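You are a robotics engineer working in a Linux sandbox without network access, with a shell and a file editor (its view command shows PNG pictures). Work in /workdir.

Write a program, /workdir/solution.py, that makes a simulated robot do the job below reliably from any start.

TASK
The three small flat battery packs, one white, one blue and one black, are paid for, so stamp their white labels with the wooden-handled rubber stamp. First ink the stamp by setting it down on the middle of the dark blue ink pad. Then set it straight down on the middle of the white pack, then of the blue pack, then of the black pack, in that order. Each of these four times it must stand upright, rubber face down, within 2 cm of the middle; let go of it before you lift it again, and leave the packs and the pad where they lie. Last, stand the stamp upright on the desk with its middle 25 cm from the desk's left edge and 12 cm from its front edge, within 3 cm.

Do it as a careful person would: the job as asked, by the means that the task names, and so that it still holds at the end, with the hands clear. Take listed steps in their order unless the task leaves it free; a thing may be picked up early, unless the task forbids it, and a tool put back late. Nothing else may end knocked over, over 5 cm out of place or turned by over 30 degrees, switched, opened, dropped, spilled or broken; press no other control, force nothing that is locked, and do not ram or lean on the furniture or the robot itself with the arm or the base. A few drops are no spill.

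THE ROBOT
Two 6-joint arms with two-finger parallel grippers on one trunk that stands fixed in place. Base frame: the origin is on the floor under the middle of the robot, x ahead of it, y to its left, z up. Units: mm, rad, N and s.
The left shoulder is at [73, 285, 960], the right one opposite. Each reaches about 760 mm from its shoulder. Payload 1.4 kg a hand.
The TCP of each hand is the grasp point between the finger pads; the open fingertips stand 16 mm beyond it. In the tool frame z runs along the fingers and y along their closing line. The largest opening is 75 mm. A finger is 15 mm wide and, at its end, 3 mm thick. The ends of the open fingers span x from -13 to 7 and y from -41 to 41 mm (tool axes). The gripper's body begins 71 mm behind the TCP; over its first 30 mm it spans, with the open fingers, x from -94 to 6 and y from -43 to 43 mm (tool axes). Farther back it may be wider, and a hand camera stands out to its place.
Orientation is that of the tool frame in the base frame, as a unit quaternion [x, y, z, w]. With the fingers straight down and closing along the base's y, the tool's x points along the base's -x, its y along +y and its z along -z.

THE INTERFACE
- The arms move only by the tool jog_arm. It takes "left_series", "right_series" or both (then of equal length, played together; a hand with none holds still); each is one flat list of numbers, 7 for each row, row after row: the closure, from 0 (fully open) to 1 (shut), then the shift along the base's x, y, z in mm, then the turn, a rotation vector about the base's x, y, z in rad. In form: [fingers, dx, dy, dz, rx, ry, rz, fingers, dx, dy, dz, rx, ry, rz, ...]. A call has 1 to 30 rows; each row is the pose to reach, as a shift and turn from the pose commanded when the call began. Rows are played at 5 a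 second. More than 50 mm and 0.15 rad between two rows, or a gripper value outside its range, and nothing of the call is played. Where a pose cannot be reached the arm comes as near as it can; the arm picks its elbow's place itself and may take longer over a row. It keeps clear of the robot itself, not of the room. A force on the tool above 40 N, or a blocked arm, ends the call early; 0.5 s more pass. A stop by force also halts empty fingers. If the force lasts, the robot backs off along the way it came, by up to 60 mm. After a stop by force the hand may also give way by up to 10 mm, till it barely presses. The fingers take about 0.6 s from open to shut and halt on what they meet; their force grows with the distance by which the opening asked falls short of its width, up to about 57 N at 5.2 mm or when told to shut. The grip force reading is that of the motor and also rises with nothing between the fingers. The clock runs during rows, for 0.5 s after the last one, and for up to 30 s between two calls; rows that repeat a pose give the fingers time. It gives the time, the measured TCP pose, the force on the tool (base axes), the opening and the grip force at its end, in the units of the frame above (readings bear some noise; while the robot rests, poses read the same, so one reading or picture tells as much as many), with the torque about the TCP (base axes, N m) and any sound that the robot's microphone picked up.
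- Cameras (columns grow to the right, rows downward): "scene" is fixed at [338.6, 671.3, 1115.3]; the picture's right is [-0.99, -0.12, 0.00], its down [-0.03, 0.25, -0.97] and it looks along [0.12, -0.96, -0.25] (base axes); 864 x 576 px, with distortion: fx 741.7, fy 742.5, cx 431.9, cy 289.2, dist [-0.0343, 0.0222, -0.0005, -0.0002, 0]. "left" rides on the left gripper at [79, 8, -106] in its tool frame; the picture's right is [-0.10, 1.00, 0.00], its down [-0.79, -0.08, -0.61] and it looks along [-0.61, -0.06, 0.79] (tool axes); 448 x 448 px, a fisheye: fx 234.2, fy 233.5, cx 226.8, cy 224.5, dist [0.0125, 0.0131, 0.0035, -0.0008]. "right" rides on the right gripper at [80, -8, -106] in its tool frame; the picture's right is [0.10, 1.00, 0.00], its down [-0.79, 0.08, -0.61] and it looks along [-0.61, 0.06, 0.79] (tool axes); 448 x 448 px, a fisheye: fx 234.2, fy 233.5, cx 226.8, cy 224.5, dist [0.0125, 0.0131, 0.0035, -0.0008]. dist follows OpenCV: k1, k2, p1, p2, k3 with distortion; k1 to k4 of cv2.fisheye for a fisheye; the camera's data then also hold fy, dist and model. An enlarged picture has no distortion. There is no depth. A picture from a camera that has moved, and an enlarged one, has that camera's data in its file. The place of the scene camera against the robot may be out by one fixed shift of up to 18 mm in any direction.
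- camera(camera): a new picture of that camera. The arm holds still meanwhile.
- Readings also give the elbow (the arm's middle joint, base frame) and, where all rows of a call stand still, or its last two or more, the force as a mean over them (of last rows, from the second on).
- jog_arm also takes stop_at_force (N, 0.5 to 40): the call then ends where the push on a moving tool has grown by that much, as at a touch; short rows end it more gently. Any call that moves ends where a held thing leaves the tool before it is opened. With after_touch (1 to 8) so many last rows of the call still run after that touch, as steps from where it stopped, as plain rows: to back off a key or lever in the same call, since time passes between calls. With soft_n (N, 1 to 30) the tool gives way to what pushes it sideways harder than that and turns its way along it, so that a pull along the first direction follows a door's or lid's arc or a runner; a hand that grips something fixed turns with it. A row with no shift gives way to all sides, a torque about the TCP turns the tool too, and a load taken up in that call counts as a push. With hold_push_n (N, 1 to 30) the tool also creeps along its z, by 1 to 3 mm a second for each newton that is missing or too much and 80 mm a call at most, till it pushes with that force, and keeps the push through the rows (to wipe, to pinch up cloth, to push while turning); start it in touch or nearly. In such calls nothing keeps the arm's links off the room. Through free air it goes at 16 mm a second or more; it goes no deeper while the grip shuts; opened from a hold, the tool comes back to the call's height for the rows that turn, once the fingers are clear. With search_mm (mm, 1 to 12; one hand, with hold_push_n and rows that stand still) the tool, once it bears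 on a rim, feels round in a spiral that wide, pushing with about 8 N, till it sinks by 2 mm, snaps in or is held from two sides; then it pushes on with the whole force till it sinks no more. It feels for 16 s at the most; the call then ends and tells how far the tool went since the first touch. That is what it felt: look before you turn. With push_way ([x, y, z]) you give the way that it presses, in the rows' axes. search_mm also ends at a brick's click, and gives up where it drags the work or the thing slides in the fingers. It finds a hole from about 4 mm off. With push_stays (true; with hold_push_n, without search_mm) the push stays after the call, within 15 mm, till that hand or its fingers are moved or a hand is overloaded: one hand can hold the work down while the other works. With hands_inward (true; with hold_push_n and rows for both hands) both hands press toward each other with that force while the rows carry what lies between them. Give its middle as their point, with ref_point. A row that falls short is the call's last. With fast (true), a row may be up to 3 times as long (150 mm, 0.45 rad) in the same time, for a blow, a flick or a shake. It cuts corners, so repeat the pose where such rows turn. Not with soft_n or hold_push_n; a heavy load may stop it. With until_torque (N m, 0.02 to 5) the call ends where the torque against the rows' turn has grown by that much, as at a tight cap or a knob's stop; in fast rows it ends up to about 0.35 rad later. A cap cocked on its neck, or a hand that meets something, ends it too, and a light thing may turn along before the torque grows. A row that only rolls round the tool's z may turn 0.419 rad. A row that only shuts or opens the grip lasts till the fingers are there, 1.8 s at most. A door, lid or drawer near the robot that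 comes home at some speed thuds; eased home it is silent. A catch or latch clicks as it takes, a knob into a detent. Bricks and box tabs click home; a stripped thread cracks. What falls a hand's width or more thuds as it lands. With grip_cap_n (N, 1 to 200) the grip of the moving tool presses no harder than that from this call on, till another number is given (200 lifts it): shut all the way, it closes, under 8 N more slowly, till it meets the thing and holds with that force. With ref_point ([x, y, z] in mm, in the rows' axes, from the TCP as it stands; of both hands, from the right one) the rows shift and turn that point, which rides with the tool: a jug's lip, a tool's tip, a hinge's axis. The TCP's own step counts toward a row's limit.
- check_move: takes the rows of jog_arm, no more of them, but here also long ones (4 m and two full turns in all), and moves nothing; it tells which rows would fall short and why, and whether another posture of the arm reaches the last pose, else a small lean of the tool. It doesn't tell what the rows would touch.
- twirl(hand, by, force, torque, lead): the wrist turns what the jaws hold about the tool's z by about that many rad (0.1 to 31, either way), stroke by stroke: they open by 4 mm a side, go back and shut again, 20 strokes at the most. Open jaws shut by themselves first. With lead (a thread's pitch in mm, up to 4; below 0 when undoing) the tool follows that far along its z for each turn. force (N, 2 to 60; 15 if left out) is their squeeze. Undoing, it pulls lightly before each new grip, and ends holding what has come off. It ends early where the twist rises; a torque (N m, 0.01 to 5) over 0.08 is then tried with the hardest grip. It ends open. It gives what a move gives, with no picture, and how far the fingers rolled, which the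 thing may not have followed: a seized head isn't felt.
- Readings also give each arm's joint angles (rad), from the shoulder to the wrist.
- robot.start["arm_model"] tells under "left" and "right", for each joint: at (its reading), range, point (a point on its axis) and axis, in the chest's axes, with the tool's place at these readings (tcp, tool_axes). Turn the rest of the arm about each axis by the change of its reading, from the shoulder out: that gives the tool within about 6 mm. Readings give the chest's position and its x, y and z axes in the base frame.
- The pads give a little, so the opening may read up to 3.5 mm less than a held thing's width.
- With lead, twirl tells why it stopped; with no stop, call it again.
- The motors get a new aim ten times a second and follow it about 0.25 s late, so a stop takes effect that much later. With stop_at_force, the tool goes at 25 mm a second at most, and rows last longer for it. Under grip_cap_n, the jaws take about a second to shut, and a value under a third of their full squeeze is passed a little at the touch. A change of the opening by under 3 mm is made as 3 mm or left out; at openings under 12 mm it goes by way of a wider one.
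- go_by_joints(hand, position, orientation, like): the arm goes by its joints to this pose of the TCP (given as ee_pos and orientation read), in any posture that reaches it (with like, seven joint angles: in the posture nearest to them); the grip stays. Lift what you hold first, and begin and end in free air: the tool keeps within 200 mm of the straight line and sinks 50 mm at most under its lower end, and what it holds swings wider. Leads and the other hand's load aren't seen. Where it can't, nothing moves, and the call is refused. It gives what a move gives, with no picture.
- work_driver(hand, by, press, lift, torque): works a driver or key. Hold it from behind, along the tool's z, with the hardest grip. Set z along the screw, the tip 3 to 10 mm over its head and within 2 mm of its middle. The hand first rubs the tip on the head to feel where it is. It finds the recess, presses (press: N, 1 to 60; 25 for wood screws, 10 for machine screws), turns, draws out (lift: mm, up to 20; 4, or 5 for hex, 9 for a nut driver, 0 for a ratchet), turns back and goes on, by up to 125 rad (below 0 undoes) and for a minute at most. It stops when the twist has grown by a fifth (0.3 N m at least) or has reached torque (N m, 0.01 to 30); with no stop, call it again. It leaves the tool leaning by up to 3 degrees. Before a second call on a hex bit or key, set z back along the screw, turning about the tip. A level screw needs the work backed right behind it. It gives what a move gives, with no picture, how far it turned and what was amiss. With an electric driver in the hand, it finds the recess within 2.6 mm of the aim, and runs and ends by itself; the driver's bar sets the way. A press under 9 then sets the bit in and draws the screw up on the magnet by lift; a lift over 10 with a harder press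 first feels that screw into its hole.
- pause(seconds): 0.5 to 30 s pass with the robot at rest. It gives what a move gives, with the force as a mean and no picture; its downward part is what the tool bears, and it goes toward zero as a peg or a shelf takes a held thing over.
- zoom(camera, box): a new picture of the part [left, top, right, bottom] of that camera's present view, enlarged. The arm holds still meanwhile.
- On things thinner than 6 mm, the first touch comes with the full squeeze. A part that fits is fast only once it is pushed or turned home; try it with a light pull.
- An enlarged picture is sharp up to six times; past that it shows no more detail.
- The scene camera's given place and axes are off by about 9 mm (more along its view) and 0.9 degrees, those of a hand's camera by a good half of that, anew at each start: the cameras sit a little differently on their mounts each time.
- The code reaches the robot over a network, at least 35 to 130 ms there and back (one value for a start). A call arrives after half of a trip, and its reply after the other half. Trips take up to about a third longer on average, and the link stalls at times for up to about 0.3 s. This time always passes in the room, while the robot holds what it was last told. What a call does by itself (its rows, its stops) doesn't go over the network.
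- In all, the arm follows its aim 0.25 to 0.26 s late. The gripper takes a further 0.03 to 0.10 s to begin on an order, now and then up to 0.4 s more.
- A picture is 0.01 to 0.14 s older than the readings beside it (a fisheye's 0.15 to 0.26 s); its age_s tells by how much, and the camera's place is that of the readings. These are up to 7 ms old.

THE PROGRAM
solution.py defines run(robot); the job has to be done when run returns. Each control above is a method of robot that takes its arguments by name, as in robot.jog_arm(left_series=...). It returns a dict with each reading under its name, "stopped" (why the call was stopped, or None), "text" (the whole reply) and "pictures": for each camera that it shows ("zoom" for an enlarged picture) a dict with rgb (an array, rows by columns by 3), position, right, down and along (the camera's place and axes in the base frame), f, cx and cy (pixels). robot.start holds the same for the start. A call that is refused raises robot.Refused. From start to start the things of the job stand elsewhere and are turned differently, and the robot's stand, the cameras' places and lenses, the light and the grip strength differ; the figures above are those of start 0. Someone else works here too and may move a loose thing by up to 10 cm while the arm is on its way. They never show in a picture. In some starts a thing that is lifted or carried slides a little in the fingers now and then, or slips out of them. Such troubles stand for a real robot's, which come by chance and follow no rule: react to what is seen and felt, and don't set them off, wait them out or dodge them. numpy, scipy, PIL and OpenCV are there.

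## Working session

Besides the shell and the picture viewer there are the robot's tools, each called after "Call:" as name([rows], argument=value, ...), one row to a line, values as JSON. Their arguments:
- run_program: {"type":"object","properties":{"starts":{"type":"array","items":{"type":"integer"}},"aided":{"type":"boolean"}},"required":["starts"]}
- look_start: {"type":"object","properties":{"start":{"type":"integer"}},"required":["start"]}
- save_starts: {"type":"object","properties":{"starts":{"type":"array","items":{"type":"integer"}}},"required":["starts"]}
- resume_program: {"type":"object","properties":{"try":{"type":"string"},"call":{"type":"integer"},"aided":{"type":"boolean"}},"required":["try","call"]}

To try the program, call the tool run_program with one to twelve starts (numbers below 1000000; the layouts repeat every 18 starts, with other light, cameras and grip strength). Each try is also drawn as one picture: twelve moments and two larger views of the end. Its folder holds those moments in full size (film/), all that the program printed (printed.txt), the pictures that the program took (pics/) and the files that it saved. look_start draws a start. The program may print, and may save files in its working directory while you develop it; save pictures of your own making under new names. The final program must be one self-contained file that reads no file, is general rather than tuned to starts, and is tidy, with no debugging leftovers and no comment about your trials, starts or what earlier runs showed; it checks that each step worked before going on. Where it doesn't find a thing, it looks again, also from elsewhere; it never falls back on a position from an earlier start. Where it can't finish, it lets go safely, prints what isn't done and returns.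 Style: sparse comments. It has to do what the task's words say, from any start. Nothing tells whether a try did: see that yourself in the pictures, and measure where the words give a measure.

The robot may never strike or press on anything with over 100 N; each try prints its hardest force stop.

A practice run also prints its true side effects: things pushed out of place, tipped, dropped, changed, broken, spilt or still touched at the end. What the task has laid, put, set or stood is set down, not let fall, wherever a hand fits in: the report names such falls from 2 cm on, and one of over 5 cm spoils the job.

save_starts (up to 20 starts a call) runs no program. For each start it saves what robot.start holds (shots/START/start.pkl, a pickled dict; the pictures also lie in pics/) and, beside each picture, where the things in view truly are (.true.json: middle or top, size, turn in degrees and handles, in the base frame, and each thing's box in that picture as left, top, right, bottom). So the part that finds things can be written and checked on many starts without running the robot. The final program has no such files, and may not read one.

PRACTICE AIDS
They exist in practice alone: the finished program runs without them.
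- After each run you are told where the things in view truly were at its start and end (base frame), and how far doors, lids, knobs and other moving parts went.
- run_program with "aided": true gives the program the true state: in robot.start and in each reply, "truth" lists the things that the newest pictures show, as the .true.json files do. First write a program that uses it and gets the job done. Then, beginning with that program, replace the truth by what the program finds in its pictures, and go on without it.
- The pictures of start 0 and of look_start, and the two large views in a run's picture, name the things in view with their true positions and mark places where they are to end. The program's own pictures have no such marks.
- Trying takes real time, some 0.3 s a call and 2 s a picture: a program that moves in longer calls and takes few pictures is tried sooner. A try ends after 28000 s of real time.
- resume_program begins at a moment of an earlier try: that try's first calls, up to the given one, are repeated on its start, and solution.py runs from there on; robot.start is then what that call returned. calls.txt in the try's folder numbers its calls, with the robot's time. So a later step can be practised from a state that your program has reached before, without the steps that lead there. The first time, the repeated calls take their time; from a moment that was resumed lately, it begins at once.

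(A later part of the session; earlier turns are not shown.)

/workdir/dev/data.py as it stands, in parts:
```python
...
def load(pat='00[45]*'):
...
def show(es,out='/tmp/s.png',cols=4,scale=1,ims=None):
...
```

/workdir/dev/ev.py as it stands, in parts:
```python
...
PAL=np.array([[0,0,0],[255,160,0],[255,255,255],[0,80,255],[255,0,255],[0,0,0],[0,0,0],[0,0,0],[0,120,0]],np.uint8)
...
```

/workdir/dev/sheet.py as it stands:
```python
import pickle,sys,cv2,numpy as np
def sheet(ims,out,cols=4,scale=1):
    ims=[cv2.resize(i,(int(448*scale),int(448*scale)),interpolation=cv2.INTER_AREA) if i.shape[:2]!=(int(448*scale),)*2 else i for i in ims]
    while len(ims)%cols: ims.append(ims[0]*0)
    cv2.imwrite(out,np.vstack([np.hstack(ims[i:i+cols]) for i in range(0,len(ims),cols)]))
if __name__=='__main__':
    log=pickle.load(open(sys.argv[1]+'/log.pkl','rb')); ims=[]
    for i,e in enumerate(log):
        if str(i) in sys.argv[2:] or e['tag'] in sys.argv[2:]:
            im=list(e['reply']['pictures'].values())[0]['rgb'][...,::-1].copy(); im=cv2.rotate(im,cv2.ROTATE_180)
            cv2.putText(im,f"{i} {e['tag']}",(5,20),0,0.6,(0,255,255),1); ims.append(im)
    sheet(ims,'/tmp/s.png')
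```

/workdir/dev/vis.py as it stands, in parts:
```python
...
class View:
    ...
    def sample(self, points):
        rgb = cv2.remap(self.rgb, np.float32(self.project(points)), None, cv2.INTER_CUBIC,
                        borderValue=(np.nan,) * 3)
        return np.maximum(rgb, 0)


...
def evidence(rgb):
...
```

```bash
cd /workdir; cat dev/tail0.py; cat dev/head0.py; cat dev/ev.py; cat dev/data.py
```

```text
def proj(c, P):
    X = (np.atleast_2d(P)-c['position'])@np.column_stack([c['right'], c['down'], c['along']])
    r = np.hypot(X[:, 0], X[:, 1]); k = c['dist']; th = np.arctan2(r, X[:, 2])
    s = th*(1+k[0]*th**2+k[1]*th**4+k[2]*th**6+k[3]*th**8)/r
    return np.c_[c['cx']+c['f']*X[:, 0]*s, c['cy']+c['fy']*X[:, 1]*s]

class Rec:
    def __init__(s, robot):
        s.robot = robot; s.start = robot.start; s.Refused = robot.Refused; s.log = []; s.T = {}; s.tag = 'start'; s.state = {}; s.hand = None
        s.note('start', {}, robot.start)
    def note(s, name, kw, r):
        for t in r.get('truth', []): s.T[t['name']] = t
        if 'left_ee_pos' in r: s.state = {k: v for k, v in r.items() if k not in ('pictures', 'truth', 'text', 'arm_model')}
        s.log.append(dict(tag=(s.tag+('_zoom' if name == 'zoom' else '')) if r.get('pictures') else name, kw=kw, reply=r, state=s.state, T=dict(s.T), hand=kw.get('camera')))
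        return r
    def __getattr__(s, name):
        return lambda **kw: s.note(name, kw, getattr(s.robot, name)(**kw))

def run(robot):
    rb = Rec(robot); A = {h: Arm(rb, h) for h in ('left', 'right')}; L, Rr = A['left'], A['right']
    st = lambda: rb.T['rubber stamp']
    def look(a, tag, zoom=None, half=85):
        rb.tag = tag; r = rb.camera(camera=a.side)
        if zoom is not None:
            u = proj(r['pictures'][a.side], zoom)[0]
            rb.zoom(camera=a.side, box=[int(v) for v in np.clip([u[0]-half, u[1]-half, u[0]+half, u[1]+half], 0, 447)])
    def go(a, p, lean, roll=0., step=35.):
        p = np.array(p, float); a.move((p, a.facing(p, lean, roll)), step=step); print('  go', np.round(p), 'err', np.round(a.p-p, 1))
    def park(a):
        if a.p[2] < 900:
            p = np.r_[a.p[:2]+(a.base-a.p[:2])*0.15, 920]; go(a, p, 0.7)
        go(a, [300, a.base[1]*1.1, 990], 0.2)
    def carry(target, held):
        a0 = np.array(st()['centre'][:2]); b = target()[:2]
        far = {h: max(norm(a0-A[h].base), norm(b-A[h].base)) for h in A}
        a = A[min(far, key=lambda h: far[h]-(1000 if A[h] is held and far[h] < 620 else 0))]
        lean = np.radians(np.interp(far[a.side], [610, 690], [45, 60]))
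        if held is not a: park(held)
        print('CARRY', a.side, round(np.degrees(lean)), a0, b)
        knob = np.array(st()['handles'][0]); R = a.facing(knob, lean)
        if held is not a: go(a, knob-R[:, 2]*70+UP*50, lean)
        go(a, knob-R[:, 2]*45+UP*10, lean)
        look(a, 'pregrasp', knob-UP*25, 70)
        if norm(knob-st()['handles'][0]) > 5: print('STAMP MOVED', knob, st())
        knob = np.array(st()['handles'][0])
        a.settle(knob, R, 2.5); print('  at', np.round(a.p-knob, 1))
        look(a, 'grasp', knob-UP*25)
        a.fingers(1.)
        z0 = st()['foot_top_z'][0]; dz = a.p[2]-z0
        go(a, a.p+UP*(795-z0), lean, step=12)
        print('  lifted tcp-handle', np.round(a.p-st()['handles'][0], 1), a.width)
        t = target()
        go(a, [*t[:2], 797+dz], lean, step=22)
        look(a, 'hover', t+UP*25)
        print('  hover', st()['centre'], st()['foot_top_z'], st()['tilt'], 'tcp-handle', np.round(a.p-st()['handles'][0], 1), a.width, a.lead*1000)
        if a.width < 20: print('DROPPED', st()); a.fingers(0.); look(a, 'dropped'); raise Trouble()
        if norm(t-target()) > 5: print('TARGET MOVED', t, target())
        t = target(); aim = a.p+np.r_[t[:2]-st()['centre'][:2], t[2]-st()['foot_top_z'][0]]; R = a.facing(aim, lean)
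        a.settle(aim+UP*7, R, 2., 8.); print('  low', np.round(a.p-aim, 1), np.array(st()['centre'][:2])-t[:2], st()['foot_top_z'][0]-t[2])
        look(a, 'low')
        a.move((aim, R), step=4.); print('  touch', np.round(a.p-aim, 1), np.array(st()['centre'][:2])-t[:2], st()['foot_top_z'][0]-t[2])
        K = np.array([80, 80, 80, 80, 10, 10.]); q0 = a.q.copy(); J = a.forward(q0)[2]; qc = a.solve(*a.command, q0)[0]
        a.play([a.forward(qc-J[2]/1000*f/K)[:2] for f in (1, 2, 3, 4, 5, 5)])
        print('  press', np.round(a.p-aim, 1), np.round((a.q-q0)*1000), np.array(st()['centre'][:2])-t[:2], st()['foot_top_z'][0]-t[2], st()['tilt'], rb.state[a.side+'_wrist_force'])
        a.play([a.forward(qc-J[2]/1000*f/K)[:2] for f in (4, 3, 2, 1, 0)])
        a.relax(); a.fingers(0.)
        print('  open', np.round(a.p-aim, 1))
        go(a, a.p-a.R[:, 2]*45+UP*10, lean, step=15)
        look(a, 'after', t+UP*25, 75)
        print('  AFTER', np.array(st()['centre'][:2])-target()[:2], st()['tilt'], st()['foot_top_z'], 'target moved', target()-t)
        return a
    try:
        d = rb.T['repair desk']['centre']; front, left = d[0]-390, d[1]+800
        side = Rotation.from_euler('ZYZ', [np.pi/2, np.pi, 0]).as_matrix()
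        go(L, [380, 300, 960], 0.)
        L.move((np.array([470, 330, 950.]), side)); look(L, 'corner_high')
        L.move((np.array([front+25, left+15, 815.]), side)); look(L, 'corner_low')
        L.move((L.p+UP*100, side))
        go(L, [400, 130, 1000], 0.35); look(L, 'survey')
        park(L)
        go(Rr, [430, -165, 1000], 0.35); look(Rr, 'survey')
        a = Rr
        for n in ('open ink pad', 'white cell pack', 'blue cell pack', 'black cell pack'):
            a = carry(lambda: np.r_[rb.T[n]['centre'][:2], rb.T[n]['foot_top_z'][1]], a)
            if n[0] == 'w': rb.tag = 'scene'; rb.camera(camera='scene')
        a = carry(lambda: np.array([front+120, left-250, 760.]), a)
        park(a)
    finally:
        pickle.dump(rb.log, open('log.pkl', 'wb'))
import numpy as np, pickle, cv2
from numpy.linalg import norm
from scipy.spatial.transform import Rotation
UP = np.array([0, 0, 1.])
class Trouble(Exception): pass
def unit(v): return v / np.maximum(norm(v, axis=-1, keepdims=True), 1e-9)
def turn(v): return cv2.Rodrigues(np.asarray(v, float))[0]
def turn_between(a, b): return Rotation.from_matrix(b @ a.T).as_rotvec()

_print = print
def print(*a): _print(*a, file=open('trace.txt', 'a'))

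from data import *
from vis import *
NAMES={'stamp':'rubber stamp','ink pad':'open ink pad','white pack':'white cell pack','blue pack':'blue cell pack','black pack':'black cell pack'}
TARGETS=['ink pad','white pack','blue pack','black pack']
def truth(e,n):
    t=e['T'][NAMES[n]]; c=np.array(t['centre']); 
    z=c[2]-39 if n=='stamp' else 760.
    return np.r_[c[:2],z], turn([0,0,np.radians(t['yaw'])])
PAL=np.array([[0,0,0],[255,160,0],[255,255,255],[0,80,255],[255,0,255],[0,0,0],[0,0,0],[0,0,0],[0,120,0]],np.uint8)
def overlay(patch,items,size=448):
    im=np.uint8(np.clip(np.nan_to_num(patch.rgb),0,255)); ev=np.uint8(np.clip(np.tensordot(np.maximum(patch.maps,0),PAL[:len(patch.maps)].astype(float),(0,0)),0,255))
    im=cv2.resize(im,(size,size),interpolation=cv2.INTER_CUBIC); ev=cv2.resize(ev,(size,size),interpolation=cv2.INTER_NEAREST)
    for sh,p,R in items:
        d=cv2.resize(patch.draw(sh,p,R),(size,size),interpolation=cv2.INTER_NEAREST_EXACT); edge=(cv2.dilate(d,np.ones((2,2)))!=cv2.erode(d,np.ones((2,2))))
        im[edge]=(0,255,0); ev[edge]=(255,0,0)
    return im,ev
import pickle,glob,numpy as np,cv2
from sheet import sheet
def load(pat='00[45]*'):
    out=[]
    for d in sorted(glob.glob('/workdir/runs/'+pat)):
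        try: log=pickle.load(open(d+'/log.pkl','rb'))
        except FileNotFoundError: continue
        n=0
        for i,e in enumerate(log):
            if e['tag']=='pregrasp': n+=1
            for c,p in e['reply'].get('pictures',{}).items():
                out.append(dict(run=d.split('/')[-1],i=i,tag=e['tag'],cam=c,hand=e['hand'] or c,pic=p,T=e['T'],state=e['state'],leg=n-1))
    return out
def show(es,out='/tmp/s.png',cols=4,scale=1,ims=None):
    o=[]
    for k,e in enumerate(es):
        im=(e['pic']['rgb'] if ims is None else ims[k])[...,::-1].copy()
        if e['hand']!='scene': im=cv2.rotate(im,cv2.ROTATE_180)
        im=cv2.resize(im,(448,448)) if im.shape[0]!=im.shape[1] else im
        cv2.putText(im,f"{e['run'][2:]} {e['i']} {e['tag']}",(5,20),0,0.7*im.shape[0]/448,(0,255,255),2); o.append(im)
    sheet(o,out,cols,scale)
```

```bash
cd /workdir; cat dev/t11.py; echo ------; cat dev/t15.py; echo -----; cat dev/t16.py; echo ----; cat dev/sheet.py; cat dev/kin.py
```

```text
from ev import *
import vis,sys,pickle
from multiprocessing import Pool
cv2.setNumThreads(1)
D=load('0[01][450]*'); IDX={(e['run'],e['i']):e for e in D}
ES=[e for e in D if e['tag']=='hover_zoom' and e['leg']<4]
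def fit(v,sh,p,R,hide,o,sz):
    for half,scale,sharp,spread,rounds in ((22,1,0,(6,6,6,.03,.03,.1),8),(10,1.5,o['s1'],(2,2,5,.04,.04,.05),12),(8,o['scale'],o['s2'],(.7,.7,3,.03,.03,.02),14)):
        P=Patch(v,p+UP*sh.height/2,sh.radius+half,scale)
        if hide: P.hide(*hide)
        p,R=refine(P,sh,p,R,sz=sz,sharp=sharp,spread=spread,rounds=rounds,st=o['st'],w=o['w'])
    return p,R,P
def one(a):
    k,o=a; OPT.update(o); e=ES[k]; n=TARGETS[e['leg']]
    v=View(e['pic']); ps,Rs=truth(e,'stamp'); pt,Rt=truth(e,n); f=View(IDX[e['run'],e['i']-1]['pic'])
    p,R,P=fit(f,SHAPES['stamp'],ps,Rs,None,o,30)
    q,S,Q=fit(v if o['zoom'] else f,SHAPES[n],pt+p-ps,Rt,(SHAPES['stamp'],p,R),o,30)
    return p,R,q,S,ps,pt,Q.axes,Rs,Rt
def report(o,show_bad=False):
    with Pool(2) as pl: out=pl.map(one,[(k,o) for k in range(len(ES))])
    print(o)
    for leg in range(4):
        rows=[]
        for e,(p,R,q,S,ps,pt,A,Rs,Rt) in zip(ES,out):
            if e['leg']!=leg: continue
            h=UP*SHAPES[TARGETS[leg]].height
            d=q+S@h-p; fix=turn(np.cross(unit(S[:,2]+R[:,2]),UP))
            rows.append(np.r_[(d-(pt+h-ps))@A,(fix@d-(pt+h-ps))@A,norm((d-(pt+h-ps))[:2]),norm((fix@d-(pt+h-ps))[:2]),np.degrees(norm(R[:,2]-S[:,2]))])
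        rows=np.array(rows); print('  ',TARGETS[leg][:5],'mean',np.round(rows.mean(0),1),'std',np.round(rows[:,:6].std(0),1),'max',np.round(rows[:,6:].max(0),1),flush=True)
    return out
if __name__=='__main__':
    base=dict(zoom=1,s1=4,s2=8,scale=2.5,st=.08,w=6,close=0,count=36)
    for ch in eval(sys.argv[1]): out=report({**base,**ch})
    pickle.dump(out,open('/tmp/out.pkl','wb'))
------
from ev import *
D=load('0[01][450]*')
ims=[]
for e in D:
    if e['tag'] not in('corner_high','corner_low'): continue
    d=e['T']['repair desk']['centre']; c=np.array([d[0]-390,d[1]+800]); h=200 if e['tag']=='corner_high' else 100
    x,y=np.meshgrid(np.linspace(h,-h,220),np.linspace(h,-h,220),indexing='ij')
    rgb=View(e['pic']).sample(np.dstack([x+c[0],y+c[1],0*x+760]))
    im=np.uint8(np.clip(np.nan_to_num(rgb),0,255))[...,::-1].copy(); cv2.circle(im,(110,110),2,(0,0,255),-1); ims.append(im)
sheet(ims,'/tmp/s.png',8,1)
-----
from ev import *
from scipy.spatial.transform import Rotation as Rot
import pickle
D=load('0[01][450]*')
es=[e for e in D if e['tag']=='survey']
items=[]
for e in es:
    h=e['hand']; R=Rot.from_quat(e['state'][h+'_orientation']).as_matrix(); v=View(e['pic'])
    p=v.at-R@np.array([79.5,7.7 if h=='left' else -7.7,-105.7])
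    P=Patch(v,p+R[:,2]*10+R[:,0]*10,62,2); items.append([P,p,R,np.zeros(3),e])
par=dict(tx0=-7, tx1=6, ty=2.5, bx0=-22, bx1=20, cx=15, cy=28,y0=0)
def fitall(par,spread):
    s=fingers(75,**par)
    for I in items:
        P,p,R,x,e=I; I[3]=x+climb(lambda d:P.score(s,p+R@(x+d),R,8),[spread]*3,10)
    return s
def tot(par):
    s=fingers(75,**par); return np.mean([P.score(s,p+R@x,R,8) for P,p,R,x,e in items])
fitall(par,4)
for it in range(8):
    for k in par:
        c=[(tot({**par,k:par[k]+d}),d) for d in (np.array([-3,-1,-.3,0,.3,1,3])*(1 if it<4 else .5))]
        par[k]=round(par[k]+max(c)[1],2)
    s=fitall(par,1.5); X=np.array([I[3] for I in items])
    print(it,round(tot(par)),{k:float(v) for k,v in par.items()},np.round(X.mean(0),1),np.round(X.std(0),1),flush=True)
for I in items: print(I[4]['run'],I[4]['hand'],np.round(I[3],1),end=';  ')
show([I[4] for I in items[:20]],ims=[overlay(I[0],[(s,I[1]+I[2]@I[3],I[2])])[k%5==4] for k,I in enumerate(items[:20])],cols=5,scale=.85)
----
import pickle,sys,cv2,numpy as np
def sheet(ims,out,cols=4,scale=1):
    ims=[cv2.resize(i,(int(448*scale),int(448*scale)),interpolation=cv2.INTER_AREA) if i.shape[:2]!=(int(448*scale),)*2 else i for i in ims]
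    while len(ims)%cols: ims.append(ims[0]*0)
    cv2.imwrite(out,np.vstack([np.hstack(ims[i:i+cols]) for i in range(0,len(ims),cols)]))
if __name__=='__main__':
    log=pickle.load(open(sys.argv[1]+'/log.pkl','rb')); ims=[]
    for i,e in enumerate(log):
        if str(i) in sys.argv[2:] or e['tag'] in sys.argv[2:]:
            im=list(e['reply']['pictures'].values())[0]['rgb'][...,::-1].copy(); im=cv2.rotate(im,cv2.ROTATE_180)
            cv2.putText(im,f"{i} {e['tag']}",(5,20),0,0.6,(0,255,255),1); ims.append(im)
    sheet(ims,'/tmp/s.png')
import numpy as np, pickle, json
from scipy.spatial.transform import Rotation as Rot
from scipy.optimize import least_squares
def start(s): return pickle.load(open(f'/workdir/shots/{s}/start.pkl','rb'))
def things(s):
    seen={}
    for c in ['scene','left','right']:
        for t in json.load(open(f'/workdir/shots/{s}/pics/000_{c}.true.json'))['things']: seen.setdefault(t['name'],t)
    return seen
def fk(m,q,chest=np.array([0,0,960.])):
    R=np.eye(3); t=np.zeros(3)
    for a,p,x,v in zip(m['at'],m['point'],m['axis'],q):
        x=np.array(x);p=np.array(p)
        if not x.any(): continue
        r=Rot.from_rotvec(x/np.linalg.norm(x)*(v-a)).as_matrix()
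        t=t+R@(p-r@p); R=R@r
    return R@np.array(m['tcp'])+t+chest, R@np.array(m['tool_axes']).T
def toolR(az, tilt):
    z = np.array([np.sin(tilt), 0, -np.cos(tilt)]); y = np.array([0, 1., 0])
    return Rot.from_euler('z', az).as_matrix() @ np.column_stack([np.cross(y, z), y, z])
def ik(m,p,R):
    idx=[0,1,3,4,5,6]; lo=np.array(m['range'])[idx,0]; hi=np.array(m['range'])[idx,1]
    def f(x):
        q=np.zeros(7); q[idx]=x; P,Q=fk(m,q)
        return np.r_[P-p,300*Rot.from_matrix(Q@R.T).as_rotvec()]
    r=least_squares(f,np.array(m['at'])[idx],bounds=(lo,hi)); return r.x,np.linalg.norm(r.fun)
```

```bash
cd /workdir/dev; cat > t17.py <<'E'
from ev import *
D=load('010_start20[01]')
es=[e for e in D if e['run']=='010_start200' and e['cam']!='zoom' and e['tag']!='start'][:16]
show(es,'/tmp/s.png',4,0.85)
E
python t17.py
```

```text
(no output)
```

View /tmp/s.png

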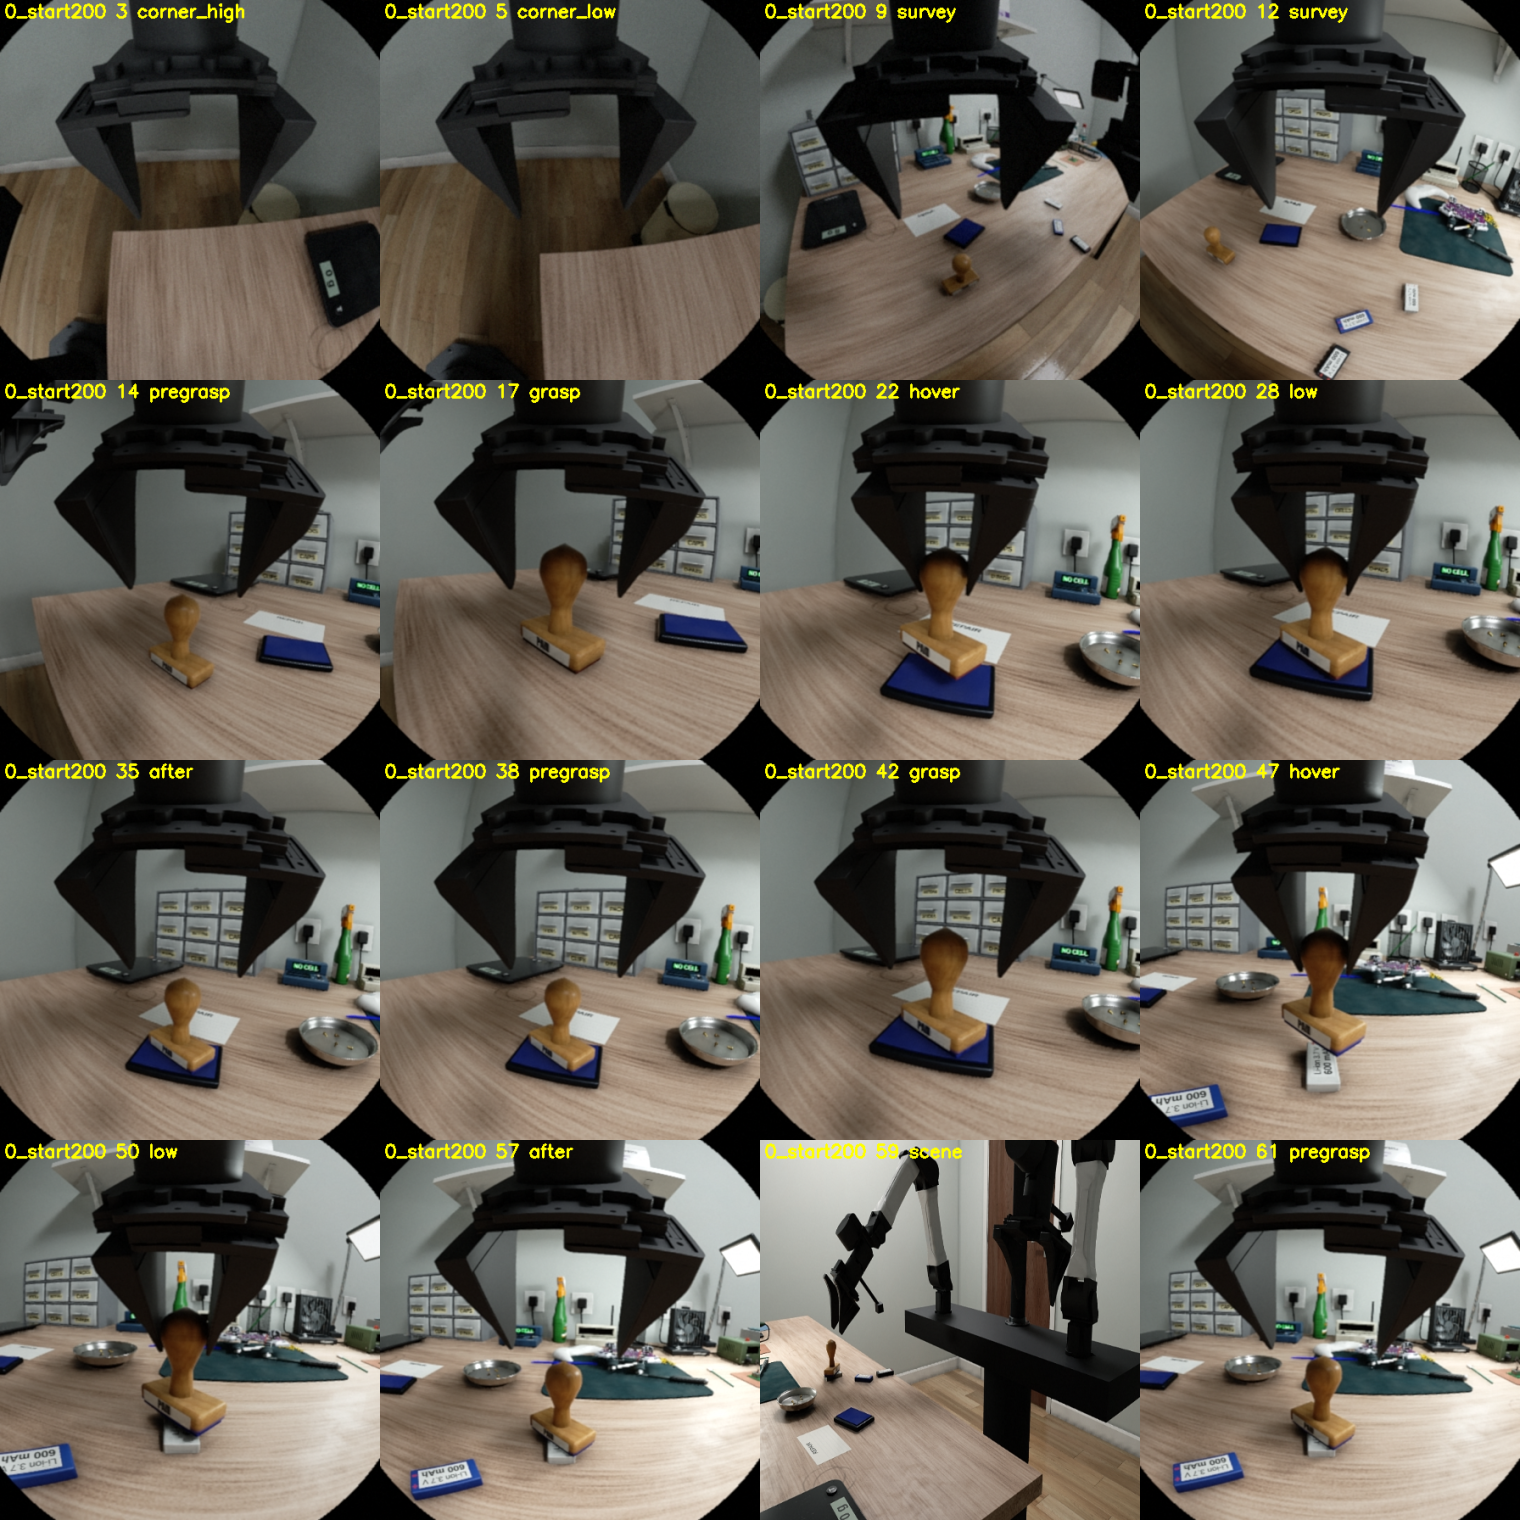

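```bash
cd /workdir/dev; python t16.py 2>&1 | tail -4; cat > t18.py <<'E'
from ev import *
D=load('0[01][450]*')
es=[e for e in D if e['tag']=='survey']
ims=[]
for e in es[:24]:
    x,y=np.meshgrid(np.arange(850,300,-2.),np.arange(500,-600,-2.),indexing='ij')
    rgb=View(e['pic']).sample(np.dstack([x,y,0*x+770])); m=evidence(rgb)
    im=np.uint8(np.clip(np.nan_to_num(rgb),0,255)); ev=np.uint8(np.clip(np.tensordot(np.maximum(m[:5],0),PAL[:5].astype(float),(0,0)),0,255))
    ims.append(np.hstack([im,ev])[...,::-1])
ims=ims[:12]
cv2.imwrite('/tmp/s.png',cv2.resize(np.vstack([np.hstack(ims[i:i+2]) for i in range(0,12,2)]),None,fx=.85,fy=.85,interpolation=cv2.INTER_AREA))
E
python t18.py
```

```text
5 3071 {'tx0': -4.7, 'tx1': 9.95, 'ty': 0.95, 'bx0': -37.0, 'bx1': 28.95, 'cx': 11.4, 'cy': 26.9, 'y0': 1.35} [-9.4 -0.2  1.7] [4.2 3.2 4.8]
6 3130 {'tx0': -4.2, 'tx1': 10.45, 'ty': 0.95, 'bx0': -38.5, 'bx1': 28.95, 'cx': 10.9, 'cy': 26.4, 'y0': 1.35} [-9.2 -0.2  1.7] [4.2 3.2 4.9]
7 3166 {'tx0': -3.7, 'tx1': 10.6, 'ty': 0.95, 'bx0': -40.0, 'bx1': 28.8, 'cx': 10.4, 'cy': 26.4, 'y0': 1.35} [-9.  -0.2  1.6] [4.2 3.2 4.8]
004_start1 left [-4.5 -0.1 -8.6];  004_start1 right [-10.3  -0.2   2. ];  004_start15 left [-9.8 -0.1  3.5];  004_start15 right [-11.    0.8  -0.3];  004_start16 left [-16.9   4.8   4.7];  004_start16 right [-3.1 -2.2  4.7];  005_start0 left [-9.8 -2.5  4.8];  005_start0 right [-10.1  -1.2  -4.3];  005_start10 left [-3.2 -2.9  0.7];  005_start10 right [-9.1 -7.3  1.6];  005_start11 left [-11.6   0.7   5.2];  005_start11 right [-5.9 -2.2 -3. ];  005_start12 left [-17.8  -1.7   8.4];  005_start12 right [-9.4  4.3 -9.7];  005_start2 left [-9.6 -0.8  2.3];  005_start2 right [-8.5  2.9 -1.3];  005_start3 left [-9.  -3.8  0.9];  005_start3 right [-10.    5.5   1.1];  005_start4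 left [-13.2  -0.7   0.4];  005_start4 right [-2.8  3.8 -6.1];  005_start5 left [-16.3  -1.1  13.3];  005_start5 right [-9.7 -1.4  8.5];  005_start6 left [-8.3 -2.9 -1.2];  005_start6 right [-16.7   0.3   3.6];  005_start7 left [-13.   -3.4   5.8];  005_start7 right [-3.4  1.8  2.1];  005_start8 left [-5.7 -2.9  0.6];  005_start8 right [-8.1  1.9  3.7];  005_start9 left [-15.   -5.8   9.8];  005_start9 right [-4.3  2.9 -7. ];  010_start200 left [-6.6 -3.4  1.8];  010_start200 right [-3.8  2.4 -0.1];  010_start201 left [-13.5   1.8   7.8];  010_start201 right [-7.8  1.9  4.4];  010_start202 left [-1.7  1.   1.2];  010_start202 right [-8.1 -0.2  5. ];  010_start203 left [-11.9   6.5  -6.6];  010_start203 right [-5.8  3.6 -5.1];  010_start204 left [-4.2 -7.6 -3.5];  010_start204 right [-1.2  0.9  3. ];  010_start205 left [-8.8 -0.1  1.6];  010_start205 right [-10.2  -1.5   5.9];  010_start206 left [-11.4   2.7  -0.3];  010_start206 right [-7.6  4.1  2.3];  010_start207 left [-14.7  -4.    7.6];  010_start207 right [-10.2  -4.1   1.3];  
```

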